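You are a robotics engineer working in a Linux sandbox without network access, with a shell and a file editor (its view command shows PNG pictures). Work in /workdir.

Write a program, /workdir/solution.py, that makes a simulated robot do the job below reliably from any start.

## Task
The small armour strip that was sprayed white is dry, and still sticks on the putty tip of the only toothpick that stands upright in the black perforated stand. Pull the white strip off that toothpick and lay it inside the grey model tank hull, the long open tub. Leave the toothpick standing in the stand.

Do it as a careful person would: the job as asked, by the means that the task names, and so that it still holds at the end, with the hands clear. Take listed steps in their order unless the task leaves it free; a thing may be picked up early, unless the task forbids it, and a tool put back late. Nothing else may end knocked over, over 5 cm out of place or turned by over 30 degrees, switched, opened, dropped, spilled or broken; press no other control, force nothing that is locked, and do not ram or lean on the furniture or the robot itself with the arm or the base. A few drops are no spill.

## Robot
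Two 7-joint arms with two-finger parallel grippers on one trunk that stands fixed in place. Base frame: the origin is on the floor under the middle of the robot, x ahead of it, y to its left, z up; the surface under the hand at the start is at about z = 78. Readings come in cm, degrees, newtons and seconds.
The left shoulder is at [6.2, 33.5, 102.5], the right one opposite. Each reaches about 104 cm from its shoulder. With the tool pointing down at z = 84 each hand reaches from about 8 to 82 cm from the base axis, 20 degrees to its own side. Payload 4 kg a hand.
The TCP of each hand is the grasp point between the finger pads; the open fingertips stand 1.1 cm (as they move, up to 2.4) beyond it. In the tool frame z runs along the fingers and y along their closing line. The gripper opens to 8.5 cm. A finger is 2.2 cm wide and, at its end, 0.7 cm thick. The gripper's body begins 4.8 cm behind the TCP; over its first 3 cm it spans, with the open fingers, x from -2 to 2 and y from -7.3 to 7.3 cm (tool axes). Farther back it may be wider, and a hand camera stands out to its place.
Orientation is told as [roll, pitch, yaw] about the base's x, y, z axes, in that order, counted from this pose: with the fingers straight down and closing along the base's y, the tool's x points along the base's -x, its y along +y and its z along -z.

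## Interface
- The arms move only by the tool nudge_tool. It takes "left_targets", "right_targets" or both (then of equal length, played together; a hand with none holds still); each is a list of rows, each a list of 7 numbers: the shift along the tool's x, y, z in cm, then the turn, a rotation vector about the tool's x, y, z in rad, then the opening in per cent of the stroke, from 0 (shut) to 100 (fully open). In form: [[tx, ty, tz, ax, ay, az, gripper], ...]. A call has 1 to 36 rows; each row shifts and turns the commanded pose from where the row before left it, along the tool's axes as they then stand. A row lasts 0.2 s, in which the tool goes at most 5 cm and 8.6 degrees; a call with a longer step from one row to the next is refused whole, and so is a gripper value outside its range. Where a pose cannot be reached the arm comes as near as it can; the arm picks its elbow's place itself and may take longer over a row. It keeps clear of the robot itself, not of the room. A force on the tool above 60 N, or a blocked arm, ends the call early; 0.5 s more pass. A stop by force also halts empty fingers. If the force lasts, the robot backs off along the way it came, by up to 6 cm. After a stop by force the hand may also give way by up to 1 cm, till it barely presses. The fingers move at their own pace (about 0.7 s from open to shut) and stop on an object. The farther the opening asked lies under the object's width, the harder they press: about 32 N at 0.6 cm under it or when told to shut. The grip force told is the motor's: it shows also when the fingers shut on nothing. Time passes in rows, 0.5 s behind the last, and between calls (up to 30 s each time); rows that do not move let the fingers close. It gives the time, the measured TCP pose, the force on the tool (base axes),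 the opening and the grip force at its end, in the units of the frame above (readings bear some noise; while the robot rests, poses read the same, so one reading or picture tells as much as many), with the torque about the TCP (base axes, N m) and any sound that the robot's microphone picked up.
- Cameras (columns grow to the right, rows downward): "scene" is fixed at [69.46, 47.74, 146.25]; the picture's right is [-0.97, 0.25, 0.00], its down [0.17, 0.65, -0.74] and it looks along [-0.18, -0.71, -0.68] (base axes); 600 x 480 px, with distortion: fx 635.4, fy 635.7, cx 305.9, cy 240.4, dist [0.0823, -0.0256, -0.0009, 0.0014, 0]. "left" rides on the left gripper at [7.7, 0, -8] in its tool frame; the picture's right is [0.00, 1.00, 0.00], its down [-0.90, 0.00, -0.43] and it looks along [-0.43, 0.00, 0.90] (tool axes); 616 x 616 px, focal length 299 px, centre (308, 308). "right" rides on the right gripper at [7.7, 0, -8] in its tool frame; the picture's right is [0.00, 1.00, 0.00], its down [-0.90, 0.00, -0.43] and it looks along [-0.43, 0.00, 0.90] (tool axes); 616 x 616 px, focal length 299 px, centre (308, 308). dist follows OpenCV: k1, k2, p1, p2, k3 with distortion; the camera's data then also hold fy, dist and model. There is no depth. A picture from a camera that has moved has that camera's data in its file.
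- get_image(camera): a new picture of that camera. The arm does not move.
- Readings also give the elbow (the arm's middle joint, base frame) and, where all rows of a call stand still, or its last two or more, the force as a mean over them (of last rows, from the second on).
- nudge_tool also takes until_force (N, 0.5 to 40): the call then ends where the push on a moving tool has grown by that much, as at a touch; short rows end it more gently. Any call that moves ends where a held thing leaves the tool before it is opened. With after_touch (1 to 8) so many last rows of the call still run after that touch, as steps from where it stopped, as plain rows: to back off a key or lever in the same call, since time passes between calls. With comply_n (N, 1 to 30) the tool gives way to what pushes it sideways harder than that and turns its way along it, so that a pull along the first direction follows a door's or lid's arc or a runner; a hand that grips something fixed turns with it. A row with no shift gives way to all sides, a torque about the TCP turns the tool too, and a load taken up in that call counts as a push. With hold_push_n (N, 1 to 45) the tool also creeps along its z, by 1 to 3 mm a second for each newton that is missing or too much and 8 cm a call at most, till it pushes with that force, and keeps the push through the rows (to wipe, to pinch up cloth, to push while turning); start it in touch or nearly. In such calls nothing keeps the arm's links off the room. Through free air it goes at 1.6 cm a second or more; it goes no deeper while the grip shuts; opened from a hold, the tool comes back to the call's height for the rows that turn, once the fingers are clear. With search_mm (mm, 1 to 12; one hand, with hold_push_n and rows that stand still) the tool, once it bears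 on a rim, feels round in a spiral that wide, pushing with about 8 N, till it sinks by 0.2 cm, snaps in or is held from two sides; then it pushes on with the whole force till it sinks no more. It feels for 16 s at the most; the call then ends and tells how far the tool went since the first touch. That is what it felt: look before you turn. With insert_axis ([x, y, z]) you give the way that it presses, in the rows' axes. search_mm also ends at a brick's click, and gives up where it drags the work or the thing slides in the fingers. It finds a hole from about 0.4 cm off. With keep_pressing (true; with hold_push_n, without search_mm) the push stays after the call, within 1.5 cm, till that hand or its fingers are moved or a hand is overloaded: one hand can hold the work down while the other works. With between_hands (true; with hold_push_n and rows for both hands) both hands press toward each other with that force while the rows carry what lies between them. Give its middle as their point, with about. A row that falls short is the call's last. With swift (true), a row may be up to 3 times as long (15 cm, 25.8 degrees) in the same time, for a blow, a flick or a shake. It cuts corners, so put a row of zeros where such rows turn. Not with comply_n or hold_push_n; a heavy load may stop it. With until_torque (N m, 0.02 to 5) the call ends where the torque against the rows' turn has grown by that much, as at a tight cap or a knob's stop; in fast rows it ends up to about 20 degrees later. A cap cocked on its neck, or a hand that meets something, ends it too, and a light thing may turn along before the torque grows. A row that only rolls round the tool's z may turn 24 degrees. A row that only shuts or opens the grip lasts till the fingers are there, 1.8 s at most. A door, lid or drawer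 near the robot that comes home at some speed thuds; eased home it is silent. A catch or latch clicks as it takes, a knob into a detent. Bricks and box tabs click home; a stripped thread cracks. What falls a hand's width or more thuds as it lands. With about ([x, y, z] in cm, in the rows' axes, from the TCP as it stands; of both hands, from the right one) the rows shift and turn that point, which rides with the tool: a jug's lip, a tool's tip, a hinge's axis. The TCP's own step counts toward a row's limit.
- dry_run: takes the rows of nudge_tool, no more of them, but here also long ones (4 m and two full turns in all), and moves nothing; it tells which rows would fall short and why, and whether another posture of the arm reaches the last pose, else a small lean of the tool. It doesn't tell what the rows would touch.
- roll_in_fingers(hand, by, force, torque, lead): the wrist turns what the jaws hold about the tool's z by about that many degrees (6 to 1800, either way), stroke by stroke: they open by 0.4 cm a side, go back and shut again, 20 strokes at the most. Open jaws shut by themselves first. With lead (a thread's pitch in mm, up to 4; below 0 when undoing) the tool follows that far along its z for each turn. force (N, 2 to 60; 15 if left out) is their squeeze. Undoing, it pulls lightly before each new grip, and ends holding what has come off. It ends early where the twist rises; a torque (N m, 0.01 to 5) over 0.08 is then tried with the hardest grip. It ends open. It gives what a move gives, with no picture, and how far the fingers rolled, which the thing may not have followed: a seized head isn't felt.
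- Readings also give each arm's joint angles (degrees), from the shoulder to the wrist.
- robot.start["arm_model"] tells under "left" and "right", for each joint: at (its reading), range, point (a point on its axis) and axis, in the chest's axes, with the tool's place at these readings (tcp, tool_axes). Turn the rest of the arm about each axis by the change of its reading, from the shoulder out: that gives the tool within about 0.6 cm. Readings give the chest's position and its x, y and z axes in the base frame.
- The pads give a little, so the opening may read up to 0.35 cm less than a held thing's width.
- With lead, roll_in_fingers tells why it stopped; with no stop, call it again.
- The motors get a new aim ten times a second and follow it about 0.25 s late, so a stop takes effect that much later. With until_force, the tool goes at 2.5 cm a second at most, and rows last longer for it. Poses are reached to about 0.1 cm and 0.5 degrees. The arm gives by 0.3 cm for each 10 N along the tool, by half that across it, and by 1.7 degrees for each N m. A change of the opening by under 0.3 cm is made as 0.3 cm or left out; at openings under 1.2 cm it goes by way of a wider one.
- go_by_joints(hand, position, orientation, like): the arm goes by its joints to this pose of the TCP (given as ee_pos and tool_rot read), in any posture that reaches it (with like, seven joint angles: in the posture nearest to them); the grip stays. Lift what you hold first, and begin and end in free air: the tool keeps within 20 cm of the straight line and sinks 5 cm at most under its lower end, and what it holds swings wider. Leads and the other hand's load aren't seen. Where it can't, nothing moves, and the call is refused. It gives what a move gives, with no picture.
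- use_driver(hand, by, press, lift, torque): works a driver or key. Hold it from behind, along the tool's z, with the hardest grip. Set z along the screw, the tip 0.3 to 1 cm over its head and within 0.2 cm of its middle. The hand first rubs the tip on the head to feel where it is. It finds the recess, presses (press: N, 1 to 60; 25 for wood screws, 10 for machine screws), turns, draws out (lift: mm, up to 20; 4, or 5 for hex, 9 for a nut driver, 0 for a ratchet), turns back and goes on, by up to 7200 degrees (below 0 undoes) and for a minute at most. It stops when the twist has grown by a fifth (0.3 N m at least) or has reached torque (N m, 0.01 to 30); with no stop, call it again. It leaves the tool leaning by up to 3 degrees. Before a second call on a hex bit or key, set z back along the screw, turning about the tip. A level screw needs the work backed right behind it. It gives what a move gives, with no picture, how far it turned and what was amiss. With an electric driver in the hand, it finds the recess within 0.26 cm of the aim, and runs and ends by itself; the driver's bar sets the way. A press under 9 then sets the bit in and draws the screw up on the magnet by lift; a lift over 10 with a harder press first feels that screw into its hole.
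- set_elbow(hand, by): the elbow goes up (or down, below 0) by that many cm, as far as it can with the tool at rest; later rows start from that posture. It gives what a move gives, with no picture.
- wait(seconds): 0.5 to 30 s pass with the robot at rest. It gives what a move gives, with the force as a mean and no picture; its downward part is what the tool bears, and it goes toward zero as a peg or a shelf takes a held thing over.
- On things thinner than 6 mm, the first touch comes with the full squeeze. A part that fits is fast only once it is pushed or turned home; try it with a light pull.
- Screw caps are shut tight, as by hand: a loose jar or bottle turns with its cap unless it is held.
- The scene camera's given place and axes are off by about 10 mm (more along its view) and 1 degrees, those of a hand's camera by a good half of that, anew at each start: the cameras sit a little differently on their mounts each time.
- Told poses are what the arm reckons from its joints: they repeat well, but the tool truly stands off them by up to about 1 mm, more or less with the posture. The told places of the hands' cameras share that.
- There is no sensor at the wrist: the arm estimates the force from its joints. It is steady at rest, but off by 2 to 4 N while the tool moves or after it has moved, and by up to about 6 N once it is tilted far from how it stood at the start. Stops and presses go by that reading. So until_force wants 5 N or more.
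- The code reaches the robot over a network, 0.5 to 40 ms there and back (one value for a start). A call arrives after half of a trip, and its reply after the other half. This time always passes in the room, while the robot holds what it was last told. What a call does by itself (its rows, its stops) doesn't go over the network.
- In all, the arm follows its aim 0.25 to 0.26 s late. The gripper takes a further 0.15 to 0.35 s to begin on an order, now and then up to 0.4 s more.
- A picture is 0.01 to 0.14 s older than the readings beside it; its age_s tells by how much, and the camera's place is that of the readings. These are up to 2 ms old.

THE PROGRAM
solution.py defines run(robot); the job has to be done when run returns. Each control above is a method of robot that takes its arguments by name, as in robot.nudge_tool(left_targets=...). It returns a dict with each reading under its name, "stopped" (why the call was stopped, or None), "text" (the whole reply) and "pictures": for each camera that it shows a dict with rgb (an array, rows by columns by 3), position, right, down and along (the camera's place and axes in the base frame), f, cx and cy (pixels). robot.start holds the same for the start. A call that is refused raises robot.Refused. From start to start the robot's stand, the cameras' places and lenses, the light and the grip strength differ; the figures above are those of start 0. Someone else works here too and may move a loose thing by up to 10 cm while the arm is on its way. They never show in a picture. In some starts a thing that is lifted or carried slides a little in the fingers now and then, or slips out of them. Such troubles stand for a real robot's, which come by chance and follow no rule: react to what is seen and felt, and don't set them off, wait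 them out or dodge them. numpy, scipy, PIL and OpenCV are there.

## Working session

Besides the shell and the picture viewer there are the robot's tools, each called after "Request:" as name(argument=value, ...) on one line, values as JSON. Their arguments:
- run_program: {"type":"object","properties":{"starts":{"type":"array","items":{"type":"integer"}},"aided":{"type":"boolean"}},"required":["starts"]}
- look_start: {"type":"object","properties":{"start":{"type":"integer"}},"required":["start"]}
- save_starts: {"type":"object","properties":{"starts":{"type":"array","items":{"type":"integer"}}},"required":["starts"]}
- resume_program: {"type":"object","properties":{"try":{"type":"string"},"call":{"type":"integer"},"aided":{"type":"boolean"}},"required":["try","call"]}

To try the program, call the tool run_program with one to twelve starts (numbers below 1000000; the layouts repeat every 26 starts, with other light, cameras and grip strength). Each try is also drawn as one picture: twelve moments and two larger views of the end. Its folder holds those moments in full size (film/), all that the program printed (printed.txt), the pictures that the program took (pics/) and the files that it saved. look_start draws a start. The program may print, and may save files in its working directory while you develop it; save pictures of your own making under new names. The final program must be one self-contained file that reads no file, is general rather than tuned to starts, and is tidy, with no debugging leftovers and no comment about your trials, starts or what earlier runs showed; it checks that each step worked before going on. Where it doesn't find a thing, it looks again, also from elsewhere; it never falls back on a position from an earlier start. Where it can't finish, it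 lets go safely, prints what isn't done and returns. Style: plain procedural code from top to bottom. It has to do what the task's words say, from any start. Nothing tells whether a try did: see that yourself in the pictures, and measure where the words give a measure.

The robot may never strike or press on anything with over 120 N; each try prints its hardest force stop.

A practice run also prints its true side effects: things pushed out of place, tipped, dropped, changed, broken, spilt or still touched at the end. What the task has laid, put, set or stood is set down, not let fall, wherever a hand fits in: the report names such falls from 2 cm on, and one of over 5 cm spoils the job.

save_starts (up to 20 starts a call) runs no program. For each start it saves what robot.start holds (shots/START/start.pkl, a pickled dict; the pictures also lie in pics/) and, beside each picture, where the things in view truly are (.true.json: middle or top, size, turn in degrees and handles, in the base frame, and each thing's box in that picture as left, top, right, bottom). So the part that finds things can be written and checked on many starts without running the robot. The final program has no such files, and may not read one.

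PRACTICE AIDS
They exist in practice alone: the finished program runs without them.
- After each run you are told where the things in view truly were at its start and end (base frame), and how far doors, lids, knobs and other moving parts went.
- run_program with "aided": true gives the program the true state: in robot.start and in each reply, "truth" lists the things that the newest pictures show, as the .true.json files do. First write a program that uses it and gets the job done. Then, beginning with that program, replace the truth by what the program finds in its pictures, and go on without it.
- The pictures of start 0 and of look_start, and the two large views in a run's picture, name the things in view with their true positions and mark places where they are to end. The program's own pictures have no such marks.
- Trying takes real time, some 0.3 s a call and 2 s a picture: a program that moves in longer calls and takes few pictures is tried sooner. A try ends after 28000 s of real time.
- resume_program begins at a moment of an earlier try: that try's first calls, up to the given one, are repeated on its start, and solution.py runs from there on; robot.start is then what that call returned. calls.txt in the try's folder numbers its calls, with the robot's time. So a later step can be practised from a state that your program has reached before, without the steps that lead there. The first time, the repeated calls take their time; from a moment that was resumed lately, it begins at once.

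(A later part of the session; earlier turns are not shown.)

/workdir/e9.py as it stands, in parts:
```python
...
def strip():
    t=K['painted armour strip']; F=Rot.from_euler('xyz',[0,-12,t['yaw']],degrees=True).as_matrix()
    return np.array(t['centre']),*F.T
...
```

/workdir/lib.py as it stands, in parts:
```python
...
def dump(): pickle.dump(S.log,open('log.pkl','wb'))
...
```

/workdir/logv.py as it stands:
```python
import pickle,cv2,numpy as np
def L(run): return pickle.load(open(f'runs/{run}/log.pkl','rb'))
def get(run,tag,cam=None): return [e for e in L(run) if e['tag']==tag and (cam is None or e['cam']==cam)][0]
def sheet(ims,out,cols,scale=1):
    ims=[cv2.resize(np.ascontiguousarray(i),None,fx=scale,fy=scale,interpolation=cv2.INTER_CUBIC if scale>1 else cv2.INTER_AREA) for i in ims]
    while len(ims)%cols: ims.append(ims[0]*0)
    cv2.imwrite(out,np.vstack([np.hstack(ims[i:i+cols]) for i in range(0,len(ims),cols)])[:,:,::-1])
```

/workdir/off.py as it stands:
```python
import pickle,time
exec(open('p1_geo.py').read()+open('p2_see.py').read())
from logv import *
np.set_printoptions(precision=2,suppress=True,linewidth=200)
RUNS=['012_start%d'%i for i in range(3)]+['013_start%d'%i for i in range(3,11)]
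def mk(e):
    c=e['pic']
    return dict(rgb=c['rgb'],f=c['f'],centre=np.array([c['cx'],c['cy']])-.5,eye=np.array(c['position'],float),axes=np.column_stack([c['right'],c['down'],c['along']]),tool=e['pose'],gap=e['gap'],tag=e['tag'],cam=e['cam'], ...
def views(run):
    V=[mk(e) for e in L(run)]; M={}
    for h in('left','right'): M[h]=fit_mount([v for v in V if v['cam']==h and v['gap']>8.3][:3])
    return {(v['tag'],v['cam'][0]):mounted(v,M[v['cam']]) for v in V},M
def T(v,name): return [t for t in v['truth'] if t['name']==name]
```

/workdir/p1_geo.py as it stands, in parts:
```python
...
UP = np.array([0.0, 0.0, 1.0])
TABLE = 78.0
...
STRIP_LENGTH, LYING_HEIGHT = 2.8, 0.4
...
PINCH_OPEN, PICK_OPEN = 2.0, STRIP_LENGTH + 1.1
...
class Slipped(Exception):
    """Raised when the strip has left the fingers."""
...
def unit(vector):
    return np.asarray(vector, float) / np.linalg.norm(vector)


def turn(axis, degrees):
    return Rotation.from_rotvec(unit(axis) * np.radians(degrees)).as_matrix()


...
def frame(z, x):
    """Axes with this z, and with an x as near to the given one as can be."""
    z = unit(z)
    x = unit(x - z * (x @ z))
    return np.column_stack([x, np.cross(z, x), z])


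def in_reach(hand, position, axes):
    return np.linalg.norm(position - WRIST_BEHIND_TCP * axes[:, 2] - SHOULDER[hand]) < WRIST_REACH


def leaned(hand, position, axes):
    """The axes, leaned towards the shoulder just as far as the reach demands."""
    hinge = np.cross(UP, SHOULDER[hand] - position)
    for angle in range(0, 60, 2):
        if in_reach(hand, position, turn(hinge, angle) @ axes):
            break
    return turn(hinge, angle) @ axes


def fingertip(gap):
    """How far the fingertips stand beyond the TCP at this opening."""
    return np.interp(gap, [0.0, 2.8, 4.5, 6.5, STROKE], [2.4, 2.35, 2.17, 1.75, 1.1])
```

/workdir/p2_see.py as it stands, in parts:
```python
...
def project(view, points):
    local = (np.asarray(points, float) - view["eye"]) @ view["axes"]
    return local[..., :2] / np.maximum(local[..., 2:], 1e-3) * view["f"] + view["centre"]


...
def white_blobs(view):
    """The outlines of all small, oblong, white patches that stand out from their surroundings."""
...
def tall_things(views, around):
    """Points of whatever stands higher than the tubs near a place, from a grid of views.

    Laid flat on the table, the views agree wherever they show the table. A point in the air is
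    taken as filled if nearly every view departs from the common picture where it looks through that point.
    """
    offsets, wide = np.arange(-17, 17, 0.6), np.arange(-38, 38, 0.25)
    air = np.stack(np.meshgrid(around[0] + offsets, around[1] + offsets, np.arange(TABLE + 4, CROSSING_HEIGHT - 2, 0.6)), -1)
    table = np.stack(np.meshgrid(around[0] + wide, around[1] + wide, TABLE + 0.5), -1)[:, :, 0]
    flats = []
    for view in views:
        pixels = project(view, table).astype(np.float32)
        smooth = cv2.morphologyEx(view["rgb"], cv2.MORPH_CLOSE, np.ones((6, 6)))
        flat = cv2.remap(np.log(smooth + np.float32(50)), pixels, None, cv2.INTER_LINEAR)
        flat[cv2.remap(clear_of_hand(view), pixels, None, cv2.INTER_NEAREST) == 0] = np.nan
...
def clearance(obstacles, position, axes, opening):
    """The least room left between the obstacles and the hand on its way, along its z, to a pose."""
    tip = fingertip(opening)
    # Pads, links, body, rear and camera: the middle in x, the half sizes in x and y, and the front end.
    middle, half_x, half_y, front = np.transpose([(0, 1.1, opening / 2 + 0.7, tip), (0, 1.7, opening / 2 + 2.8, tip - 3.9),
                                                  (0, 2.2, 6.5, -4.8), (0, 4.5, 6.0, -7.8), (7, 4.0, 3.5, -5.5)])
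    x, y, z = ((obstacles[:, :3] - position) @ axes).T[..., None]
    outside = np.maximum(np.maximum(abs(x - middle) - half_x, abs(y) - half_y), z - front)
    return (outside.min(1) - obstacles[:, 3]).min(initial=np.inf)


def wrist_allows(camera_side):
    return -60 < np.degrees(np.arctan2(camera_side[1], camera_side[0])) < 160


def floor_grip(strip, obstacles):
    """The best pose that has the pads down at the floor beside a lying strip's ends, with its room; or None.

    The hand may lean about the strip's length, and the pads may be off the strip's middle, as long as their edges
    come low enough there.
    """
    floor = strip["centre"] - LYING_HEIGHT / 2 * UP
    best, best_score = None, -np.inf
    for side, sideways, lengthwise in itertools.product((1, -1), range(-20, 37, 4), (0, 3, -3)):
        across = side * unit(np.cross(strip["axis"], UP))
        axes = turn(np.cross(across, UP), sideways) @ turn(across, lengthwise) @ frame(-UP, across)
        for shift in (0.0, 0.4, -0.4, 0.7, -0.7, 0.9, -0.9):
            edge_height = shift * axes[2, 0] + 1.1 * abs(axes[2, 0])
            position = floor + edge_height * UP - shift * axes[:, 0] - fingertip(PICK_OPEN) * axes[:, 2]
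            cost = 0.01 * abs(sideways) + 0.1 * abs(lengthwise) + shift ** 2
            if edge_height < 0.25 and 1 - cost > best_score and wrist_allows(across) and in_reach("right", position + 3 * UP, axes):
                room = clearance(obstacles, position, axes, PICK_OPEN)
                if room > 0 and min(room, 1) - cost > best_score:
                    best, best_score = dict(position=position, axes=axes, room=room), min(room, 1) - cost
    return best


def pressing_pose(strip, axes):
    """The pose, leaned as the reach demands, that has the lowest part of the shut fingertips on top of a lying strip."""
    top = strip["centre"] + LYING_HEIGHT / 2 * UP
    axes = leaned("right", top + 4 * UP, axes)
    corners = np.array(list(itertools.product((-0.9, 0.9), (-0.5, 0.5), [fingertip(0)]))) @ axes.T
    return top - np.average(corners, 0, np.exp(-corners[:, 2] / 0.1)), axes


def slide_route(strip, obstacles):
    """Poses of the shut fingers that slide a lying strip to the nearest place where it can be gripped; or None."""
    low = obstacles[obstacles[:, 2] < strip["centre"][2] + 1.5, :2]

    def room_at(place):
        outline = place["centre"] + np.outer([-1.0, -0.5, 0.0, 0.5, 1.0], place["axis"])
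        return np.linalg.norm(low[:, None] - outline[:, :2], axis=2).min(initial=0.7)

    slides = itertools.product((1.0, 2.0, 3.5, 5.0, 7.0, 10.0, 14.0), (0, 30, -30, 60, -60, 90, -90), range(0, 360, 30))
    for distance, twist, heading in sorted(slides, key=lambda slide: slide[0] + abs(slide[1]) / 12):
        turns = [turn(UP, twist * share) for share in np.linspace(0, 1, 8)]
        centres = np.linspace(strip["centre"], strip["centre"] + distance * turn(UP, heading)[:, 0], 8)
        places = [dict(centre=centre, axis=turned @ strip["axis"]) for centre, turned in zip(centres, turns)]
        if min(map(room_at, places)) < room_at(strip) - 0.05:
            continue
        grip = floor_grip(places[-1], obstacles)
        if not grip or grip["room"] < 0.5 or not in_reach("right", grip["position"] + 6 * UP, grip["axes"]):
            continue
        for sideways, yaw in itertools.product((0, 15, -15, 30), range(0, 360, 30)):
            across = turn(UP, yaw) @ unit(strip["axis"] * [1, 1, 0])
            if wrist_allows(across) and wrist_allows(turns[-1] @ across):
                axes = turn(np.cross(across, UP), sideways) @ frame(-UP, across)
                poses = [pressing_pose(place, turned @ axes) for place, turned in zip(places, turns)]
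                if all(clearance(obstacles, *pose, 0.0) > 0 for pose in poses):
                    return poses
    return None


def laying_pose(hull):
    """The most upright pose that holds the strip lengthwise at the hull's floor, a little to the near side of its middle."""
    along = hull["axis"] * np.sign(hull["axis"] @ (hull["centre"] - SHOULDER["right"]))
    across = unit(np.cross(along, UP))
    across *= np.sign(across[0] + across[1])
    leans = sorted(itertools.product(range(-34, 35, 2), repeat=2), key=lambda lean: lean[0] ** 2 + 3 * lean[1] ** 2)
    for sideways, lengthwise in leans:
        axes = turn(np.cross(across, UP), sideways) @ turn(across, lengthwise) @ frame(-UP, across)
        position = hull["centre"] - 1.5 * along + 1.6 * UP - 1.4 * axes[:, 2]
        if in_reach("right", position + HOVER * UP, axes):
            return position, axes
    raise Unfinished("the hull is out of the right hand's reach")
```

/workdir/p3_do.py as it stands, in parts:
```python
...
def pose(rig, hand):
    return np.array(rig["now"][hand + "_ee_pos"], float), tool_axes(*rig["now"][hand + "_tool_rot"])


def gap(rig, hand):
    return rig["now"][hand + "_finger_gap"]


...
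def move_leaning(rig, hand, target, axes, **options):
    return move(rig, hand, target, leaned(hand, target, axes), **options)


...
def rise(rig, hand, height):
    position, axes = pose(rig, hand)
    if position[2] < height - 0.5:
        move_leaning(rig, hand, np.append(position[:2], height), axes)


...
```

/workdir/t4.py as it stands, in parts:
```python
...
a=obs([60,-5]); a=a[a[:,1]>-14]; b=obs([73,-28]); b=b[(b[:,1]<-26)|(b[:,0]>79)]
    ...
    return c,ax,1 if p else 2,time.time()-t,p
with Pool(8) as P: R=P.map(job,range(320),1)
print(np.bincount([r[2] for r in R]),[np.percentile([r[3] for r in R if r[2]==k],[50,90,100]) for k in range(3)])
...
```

View /workdir/m1.png

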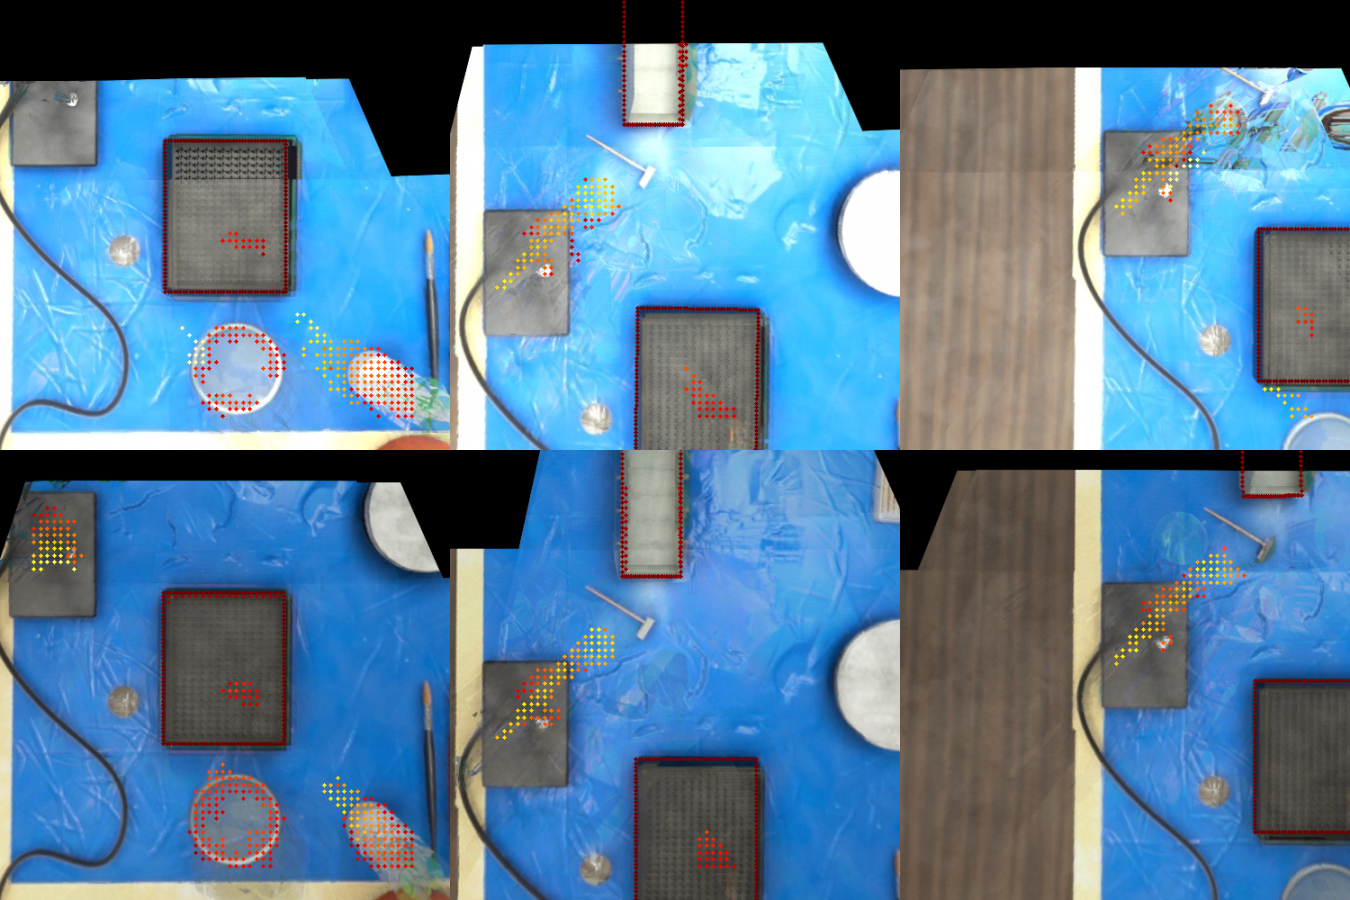

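```bash
cd /workdir && python3 - <<'EOF'
s=open('p2_see.py').read()
i=s.index("def slide_route("); j=s.index("def laying_pose(")
s=s[:i]+'''def slide_route(strip, obstacles):
    """Poses of the shut fingers that slide a lying strip to the nearest place where it can be gripped; or None."""
    low = obstacles[obstacles[:, 2] < strip["centre"][2] + 1.5, :2]

    def room_at(place):
        outline = place["centre"] + np.outer([-1.0, -0.5, 0.0, 0.5, 1.0], place["axis"])
        return np.linalg.norm(low[:, None] - outline[:, :2], axis=2).min(initial=0.7)

    def can_press(place, axes):
        position, axes = pressing_pose(place, axes)
        return wrist_allows(axes[:, 0]) and clearance(obstacles, position, axes, 0.0) > 0

    upright = frame(-UP, strip["axis"])
    holds = [turn(UP, yaw) @ upright @ turn((0, 1, 0), lean) for lean in (0, 15, -15, 30) for yaw in range(0, 360, 30)]
    holds = [axes for axes in holds if can_press(strip, axes)]
    slides = itertools.product((0.5, 2.0, 3.5, 5.0, 7.0, 10.0, 14.0), (0, 30, -30, 60, -60, 90, -90), range(0, 360, 30))
    for distance, twist, heading in sorted(slides, key=lambda slide: slide[0] + abs(slide[1]) / 15):
        turns = [turn(UP, angle) for angle in np.linspace(0, twist, 8)]
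        centres = np.linspace(strip["centre"], strip["centre"] + distance * turn(UP, heading)[:, 0], 8)
        places = [dict(centre=centre, axis=turned @ strip["axis"]) for centre, turned in zip(centres, turns)]
        if not holds or min(map(room_at, places)) < room_at(strip) - 0.05:
            continue
        grip = floor_grip(places[-1], obstacles)
        if grip and grip["room"] > 0.4 and in_reach("right", grip["position"] + 7 * UP, grip["axes"]):
            for axes in holds:
                if all(can_press(place, turned @ axes) for place, turned in zip(places[::-1], turns[::-1])):
                    return [pressing_pose(place, turned @ axes) for place, turned in zip(places, turns)]
    return None


'''+s[j:]
s=s.replace('''    for side, sideways, lengthwise in itertools.product((1, -1), range(-20, 37, 4), (0, 3, -3)):
        across = side * unit(np.cross(strip["axis"], UP))
        axes = turn(np.cross(across, UP), sideways) @ turn(across, lengthwise) @ frame(-UP, across)
        for shift in (0.0, 0.4, -0.4, 0.7, -0.7, 0.9, -0.9):
            edge_height = shift * axes[2, 0] + 1.1 * abs(axes[2, 0])
            position = floor + edge_height * UP - shift * axes[:, 0] - fingertip(PICK_OPEN) * axes[:, 2]
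            cost = 0.01 * abs(sideways) + 0.1 * abs(lengthwise) + shift ** 2
            if edge_height < 0.25 and 1 - cost > best_score and wrist_allows(across) and in_reach("right", position + 3 * UP, axes):
''','''    across = np.cross(strip["axis"], UP)
    uprights = [frame(-UP, side) for side in (across, -across) if wrist_allows(side)]
    leans = sorted(itertools.product((0, 3, -3), range(-20, 37, 4)), key=np.linalg.norm)
    rotations = Rotation.from_euler("XY", leans, degrees=True).as_matrix()
    for ((lengthwise, sideways), rotation), upright in itertools.product(zip(leans, rotations), uprights):
        axes = upright @ rotation
        for shift in (0.0, 0.4, -0.4, 0.7, -0.7, 0.9, -0.9):
            edge_height = shift * axes[2, 0] + 1.1 * abs(axes[2, 0])
            cost = 0.01 * abs(sideways) + 0.1 * abs(lengthwise) + shift ** 2
            if edge_height > 0.25 or 1 - cost < best_score:
                continue
            position = floor + edge_height * UP - axes @ (shift, 0, fingertip(PICK_OPEN))
            if in_reach("right", position + 3 * UP, axes):
''')
open('p2_see.py','w').write(s)
g=open('p1_geo.py').read()
g=g.replace('''    for angle in range(0, 60, 2):
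        if in_reach(hand, position, turn(hinge, angle) @ axes):
            break
    return turn(hinge, angle) @ axes
''','''    options = Rotation.from_rotvec(np.outer(np.radians(range(0, 60, 2)), unit(hinge))).as_matrix() @ axes
    return next((option for option in options if in_reach(hand, position, option)), options[-1])
''')
open('p1_geo.py','w').write(g)
EOF
python3 -c "
exec(open('off.py').read()); print(frame(-UP,np.array([1.,0,0]))@turn((0,1,0),20))"
sed -i 's/Pool(8)/Pool(2)/; s/range(320)/range(260)/' t4.py; rm m1.png; export OMP_NUM_THREADS=1 OPENBLAS_NUM_THREADS=1; time timeout 560 python3 t4.py
```

```text
[[ 0.94  0.    0.34]
 [ 0.   -1.    0.  ]
 [ 0.34  0.   -0.94]]
[137  80  43] [array([0.  , 0.02, 0.05]), array([0.33, 1.14, 3.  ]), array([0.09, 0.12, 4.04])]
real	0m30.097s
user	0m56.558s
sys	0m0.194s
```

View /workdir/m1.png

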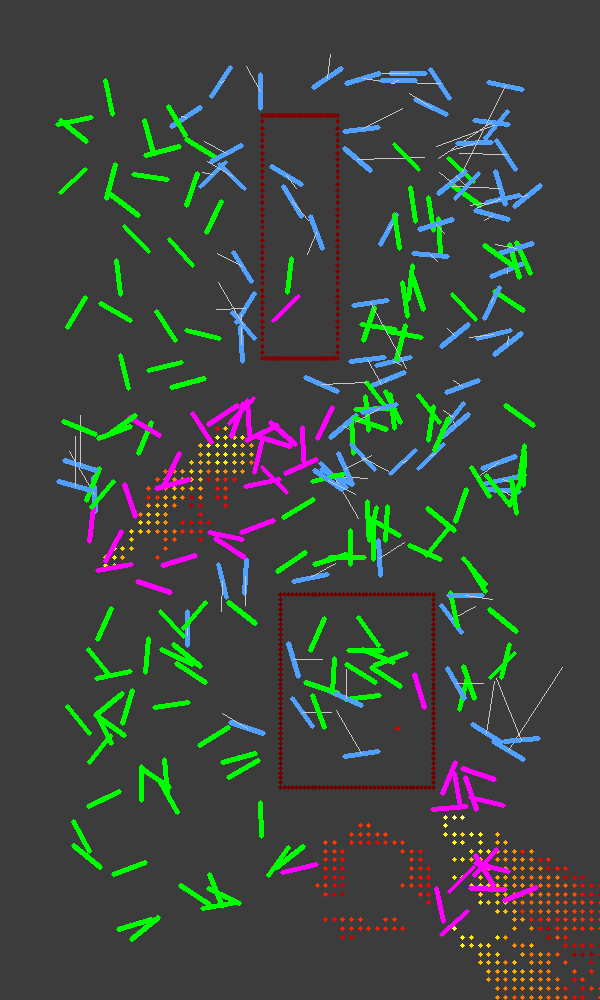

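```bash
cd /workdir && python3 - <<'EOF'
s=open('p2_see.py').read()
s=s.replace('''    """The least room left between the obstacles and the hand on its way, along its z, to a pose."""''','''    """The least room that the hand leaves to the obstacles and over the table on its way, along its z, to a pose."""''')
s=s.replace('''    return (outside.min(1) - obstacles[:, 3]).min(initial=np.inf)''','''    lowest = position[2] + middle * axes[2, 0] + front * axes[2, 2] - half_x * abs(axes[2, 0]) - half_y * abs(axes[2, 1])
    return (outside.min(1) - obstacles[:, 3]).min(initial=lowest[2:].min() - TABLE - 2)''')
s=s.replace('''def pressing_pose(strip, axes):
    """The pose, leaned as the reach demands, that has the lowest part of the shut fingertips on top of a lying strip."""
    top = strip["centre"] + LYING_HEIGHT / 2 * UP
''','''def pressing_pose(strip, axes, aside):
    """The pose, leaned as the reach demands, that has the lowest part of the shut fingertips on top of a lying strip."""
    top = strip["centre"] + LYING_HEIGHT / 2 * UP + aside * np.cross(strip["axis"], UP)
''')
i=s.index("    def can_press("); j=s.index("def laying_pose(")
s=s[:i]+'''    def can_press(place, axes, aside):
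        position, axes = pressing_pose(place, axes, aside)
        return wrist_allows(axes[:, 0]) and clearance(obstacles, position, axes, 0.0) > 0

    holds = [(turn(UP, yaw) @ frame(-UP, strip["axis"]) @ turn((0, 1, 0), lean), aside)
             for aside, lean, yaw in itertools.product((0.0, 0.35, -0.35), (0, 15, -15, 30, 45), range(0, 360, 15))]
    holds = [hold for hold in holds if can_press(strip, *hold)]
    slides = itertools.product((0.5, 2.0, 3.5, 5.0, 7.0, 10.0, 14.0), range(-90, 91, 15), range(0, 360, 30))
    for distance, twist, heading in sorted(slides if holds else [], key=lambda slide: slide[0] + abs(slide[1]) / 15):
        turns = [turn(UP, angle) for angle in np.linspace(0, twist, 8)]
        centres = np.linspace(strip["centre"], strip["centre"] + distance * turn(UP, heading)[:, 0], 8)
        places = [dict(centre=centre, axis=turned @ strip["axis"]) for centre, turned in zip(centres, turns)]
        grip = min(map(room_at, places)) > room_at(strip) - 0.05 and floor_grip(places[-1], obstacles)
        if grip and grip["room"] > 0.4 and in_reach("right", grip["position"] + 7 * UP, grip["axes"]):
            for axes, aside in holds:
                if all(can_press(place, turned @ axes, aside) for place, turned in zip(places[::-1], turns[::-1])):
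                    return [pressing_pose(place, turned @ axes, aside) for place, turned in zip(places, turns)]
    return None


'''+s[j:]
s=s.replace("np.arange(-17, 17, 0.6), np.arange(-38, 38, 0.25)","np.arange(-19, 19, 0.6), np.arange(-42, 42, 0.25)")
open('p2_see.py','w').write(s)
EOF
export OMP_NUM_THREADS=1 OPENBLAS_NUM_THREADS=1; time timeout 560 python3 t4.py
cat > dev.py <<'EOF'


import pickle, sys
np.set_printoptions(precision=2,suppress=True,linewidth=200)
_log=[]; _look=look; _run=run; _R={}
def _P(*a): print(*a,end='; ')
def look(rig,hand):
    v=_look(rig,hand); f=sys._getframe(1); by=f.f_code.co_name
    if by=='look_from': by=f.f_back.f_code.co_name
    _log.append(dict(v,hand=hand,t=rig['now']['t'],by=by,mount=rig['mount'].get(hand))); _R['rig']=rig; return v
_set=set_opening
def set_opening(rig,hand,w):
    _set(rig,hand,w)
    if w<2.7 and w!=PINCH_OPEN: _P(hand[0],gap(rig,hand))
def run(robot):
    try: _run(robot)
    finally:
        if _R['rig'].get('dev_lost') or not _R['rig']['laid']: pickle.dump(_log,open('log.pkl','wb'))
_ss=search_strip
def search_strip(rig,views=()):
    if rig['pulled']: rig['dev_lost']=1; print('\nLOST',round(rig['now']['t']),rig['last place'].round(1),end=' ')
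    n=len(_log); b=_ss(rig,views)
    if rig['pulled']: _P('found',len(_log)-n)
    return b
_rf=refit_strip
def refit_strip(views,strip):
    b=_rf(views,strip)
    _P('fit',*((b['centre'].round(2),round(np.degrees(np.arctan2(b['axis'][1],b['axis'][0]))%180),len(b['misfits'])) if b else ('none',strip['centre'])))
    if 'truth' in _R['rig']['now']:
        _P([(t['centre'],t['yaw']) for t in _R['rig']['robot'].get_image(camera='scene')['truth'] if 'strip' in t['name']])
    return b
_fd=feel_down
def feel_down(rig,p,a):
    r=_fd(rig,p,a); _P('grip' if rig['opening']['right'] else 'slide','z',a[:,2],'dz',round(pose(rig,'right')[0][2]-p[2],2),r); return r
_sl=slide_on_floor
def slide_on_floor(rig,poses):
    _P('by',(poses[-1][0]-poses[0][0])[:2].round(1),round(np.degrees(Rotation.from_matrix(poses[-1][1]@poses[0][1].T).as_rotvec()[2]))); _sl(rig,poses)
_bn=blob_near
def blob_near(view,p,tol):
    b=_bn(view,p,tol)
    if sys._getframe(1).f_code.co_name=='lies_in_hull': print('Y' if b else 'n',end='')
    return b
EOF
cat > drop.py <<'EOF'

_carry=carry
def carry(rig,height):
    if not DROPS: return _carry(rig,height)
    x,y,z,th=DROPS.pop(0)
    off=np.round((rig['toothpick']['foot'][:2]-[74.7,-22])/5)*5
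    p=np.array([x+off[0],y+off[1],z]); a=frame(-UP,turn(UP,th)[:,0])
    rise(rig,'right',102)
    move_leaning(rig,'right',np.append(p[:2],102),a); move_leaning(rig,'right',p,a)
    set_opening(rig,'right',4.0); raise Slipped()
EOF
cat > mk.sh <<'EOF'
cat p1_geo.py p2_see.py p3_do.py dev.py > solution.py
if [ -n "$1" ]; then echo "DROPS=$1" >> solution.py; cat drop.py >> solution.py; fi
python3 -m pyflakes solution.py 2>/dev/null | grep -v redefinition; python3 -c "import solution"
EOF
bash mk.sh "[(74,-6,84,20),(70,-17,85,60),(76,8,84,90),(45,-15,84,130)]"
```

```text
[123  99  38] [array([0.  , 0.02, 0.04]), array([0.74, 2.08, 7.19]), array([0.11, 0.13, 5.78])]
real	1m1.446s
user	1m59.006s
sys	0m0.167s
```

Request:
run_program(starts=[0], aided=true)

```text
start 0: the program ran to its end; ended at 126 s after 92 calls; force stops 0; side effects: none; picture: runs/028_start0/film.png
truly, at the start (base frame, cm): toothpick with putty middle [74.5, -21.9, 81.3], turned -10.0 degrees; airbrush needle stop middle [54.5, -10.5, 93.9], turned to 0.0 degrees (shut 0.0, open 270.0); airbrush trigger middle [60.5, -4.7, 92.0], turned to -0.0 degrees (shut 0.0, open 22.0); airbrush middle [59.1, -5.5, 90.8], turned -134.0 degrees; braided air hose middle [57.3, -33.0, 79.9]; model stowage box middle [56.0, 20.0, 79.0], turned -80.0 degrees; airbrush cup lid middle [63.0, -22.5, 78.5], turned -90.0 degrees; airbrush holder middle [57.7, -8.6, 85.2], turned -90.0 degrees; toothpick with putty middle [64.9, 1.1, 78.3], turned 59.0 degrees; long side armour plate middle [55.3, 26.9, 78.2], turned -84.0 degrees; painted armour strip middle [73.4, -21.6, 84.3], turned -10.0 degrees; model tank hull middle [68.0, 12.4, 79.6], turned -90.0 degrees; mixing cup middle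 [64.0, 23.5, 80.0], turned -90.0 degrees; small bent armour plate middle [67.4, -0.9, 78.5], turned 59.0 degrees; spray-out pot middle [73.0, -33.0, 82.3], turned -90.0 degrees; perforated parts stand middle [72.0, -19.4, 79.2], turned -90.0 degrees
truly, at the end (base frame, cm): toothpick with putty middle [74.5, -22.0, 81.3], turned -11.0 degrees; airbrush trigger middle [60.5, -4.7, 92.0], turned to -0.0 degrees (shut 0.0, open 22.0); airbrush middle [59.1, -5.5, 90.8], turned -134.0 degrees; model stowage box middle [56.0, 20.0, 79.0], turned -80.0 degrees; airbrush needle stop middle [54.5, -10.5, 93.9], turned to 0.0 degrees (shut 0.0, open 270.0); long side armour plate middle [55.3, 26.9, 78.2], turned -84.0 degrees; mixing cup middle [64.0, 23.5, 80.0], turned -90.0 degrees; mixing cup middle [63.0, 29.5, 80.0], turned -90.0 degrees; model tank hull middle [68.0, 12.4, 79.6], turned -90.0 degrees; paint jar cap middle [72.0, 24.5, 82.6], turned -98.0 degrees; short side armour plate middle [56.3, 34.7, 78.2], turned -98.0 degrees; model tank turret middle [57.9, 47.5, 79.6], turned -42.0 degrees; toothpick with putty middle [64.9, 1.1, 78.3], turned 59.0 degrees; paint jar middle [72.0, 24.5, 80.5], turned -98.0 degrees; mixing cup middle [64.5, 35.5, 80.0], turned -90.0 degrees; paint jar cap middle [73.2, 30.3, 82.6], turned -86.0 degrees
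truly, parts that move: airbrush needle stop turns from 0 (shut) to 270 (open) degrees: 0 at the start, 0 to 0 on the way, 0 at the end; airbrush trigger turns from 0 (shut) to 22 (open) degrees: -0 at the start, -0 to -0 on the way, -0 at the end; pressure knob turns from 0 (shut) to 300 (open) degrees: 150 at the start, 150 to 150 on the way, 150 at the end; turntable platter turns from 0 (shut) to 360 (open) degrees: 0 at the start, 0 to 0 on the way, 0 at the end; extractor switch turns from -12 (shut) to 12 (open) degrees: -12 at the start, -12 to -12 on the way, -12 at the end; compressor switch turns from -12 (shut) to 12 (open) degrees: 12 at the start, 12 to 12 on the way, 12 at the end; tank drain lever turns from 0 (shut) to 90 (open) degrees: 0 at the start, 0 to 0 on the way, 0 at the end; shaker cup slides from 0 (shut) to 4 (open) mm: -0 at the start, -0 to -0 on the way, -0 at the end
r 2.77; l 0.18; 
LOST 83 [74.1 -6.  84. ] Not done: the strip isn't laid in the hull; the white strip wasn't found.
```

```bash
cd /workdir && cat > t5.py <<'EOF'
exec(open('off.py').read())
import sys
run,a,b=sys.argv[1],int(sys.argv[2]),int(sys.argv[3])
V=L(run); print(' '.join(f"{i}:{v['by'][:9]}" for i,v in enumerate(V) if i==0 or v['by']!=V[i-1]['by']),len(V))
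ims=[]
for v in V[a:b]:
    im=v['rgb'].copy()
    for bl in white_blobs(v): cv2.circle(im,tuple(bl['middle'].astype(int).tolist()),int(bl['length']*0.8),(255,0,0),1)
    ims.append(im)
sheet(ims,'m1.png',3 if len(ims)>4 else 2,float(sys.argv[4]) if len(sys.argv)>4 else 0.65)
EOF
python3 t5.py 028_start0 13 19
```

```text
0:calibrate 4:grip_on_t 7:sight_too 9:search_hu 10:search_st 32
```

View /workdir/m1.png

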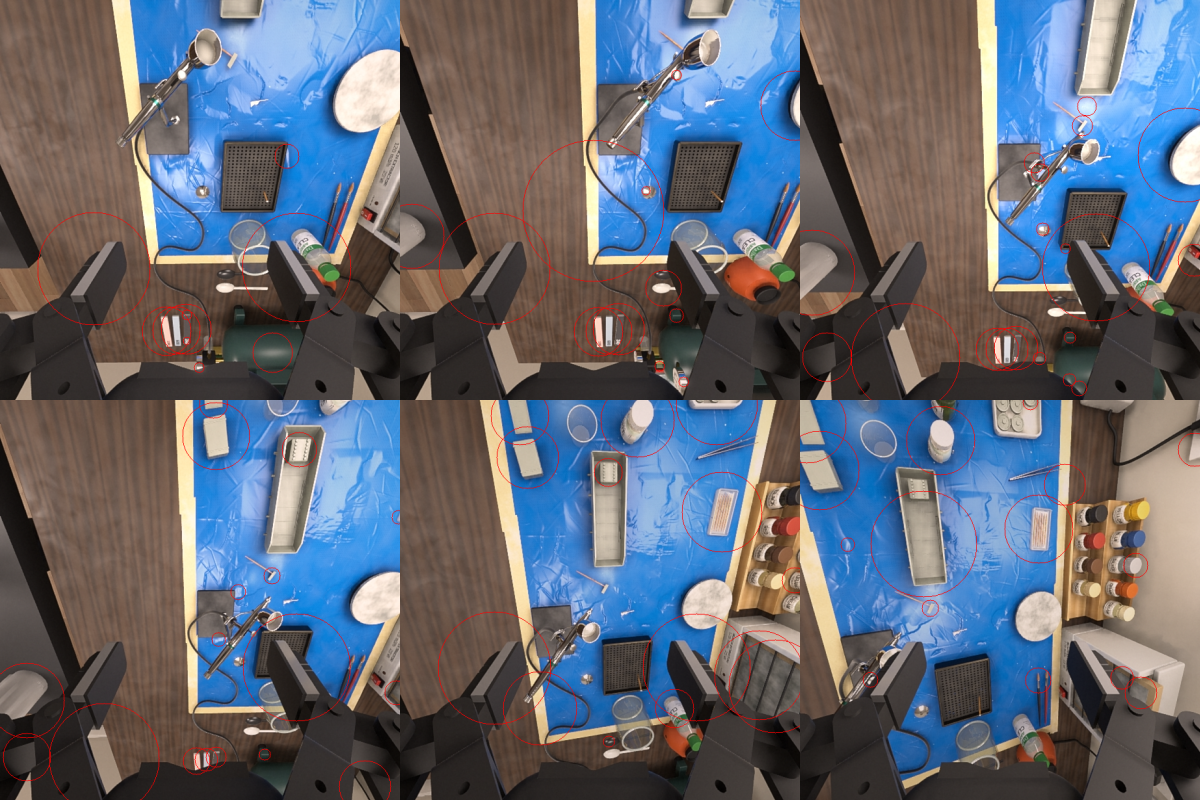

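```bash
cd /workdir && cat > t6.py <<'EOF'
exec(open('off.py').read())
import sys
run,a,b=sys.argv[1],int(sys.argv[2]),int(sys.argv[3]); P=np.array(eval(sys.argv[4]),float)
V=L(run); ims=[]
for v in V[a:b]:
    q=project(v,P); R=int(sys.argv[5]) if len(sys.argv)>5 else 36; k=240/(2*R)
    M=np.array([[k,0,120-k*q[0]],[0,k,120-k*q[1]]]); im=cv2.warpAffine(v['rgb'],M,(240,240),flags=cv2.INTER_CUBIC)
    for bl in white_blobs(v): cv2.polylines(im,[((bl['outline']-q)*k+120).astype(np.int32)],True,(255,0,0),1)
    ims.append(im)
sheet(ims,'m1.png',5,1)
EOF
python3 t6.py 028_start0 10 20 "[73,-6,78.3]"
```

```text
(no output)
```

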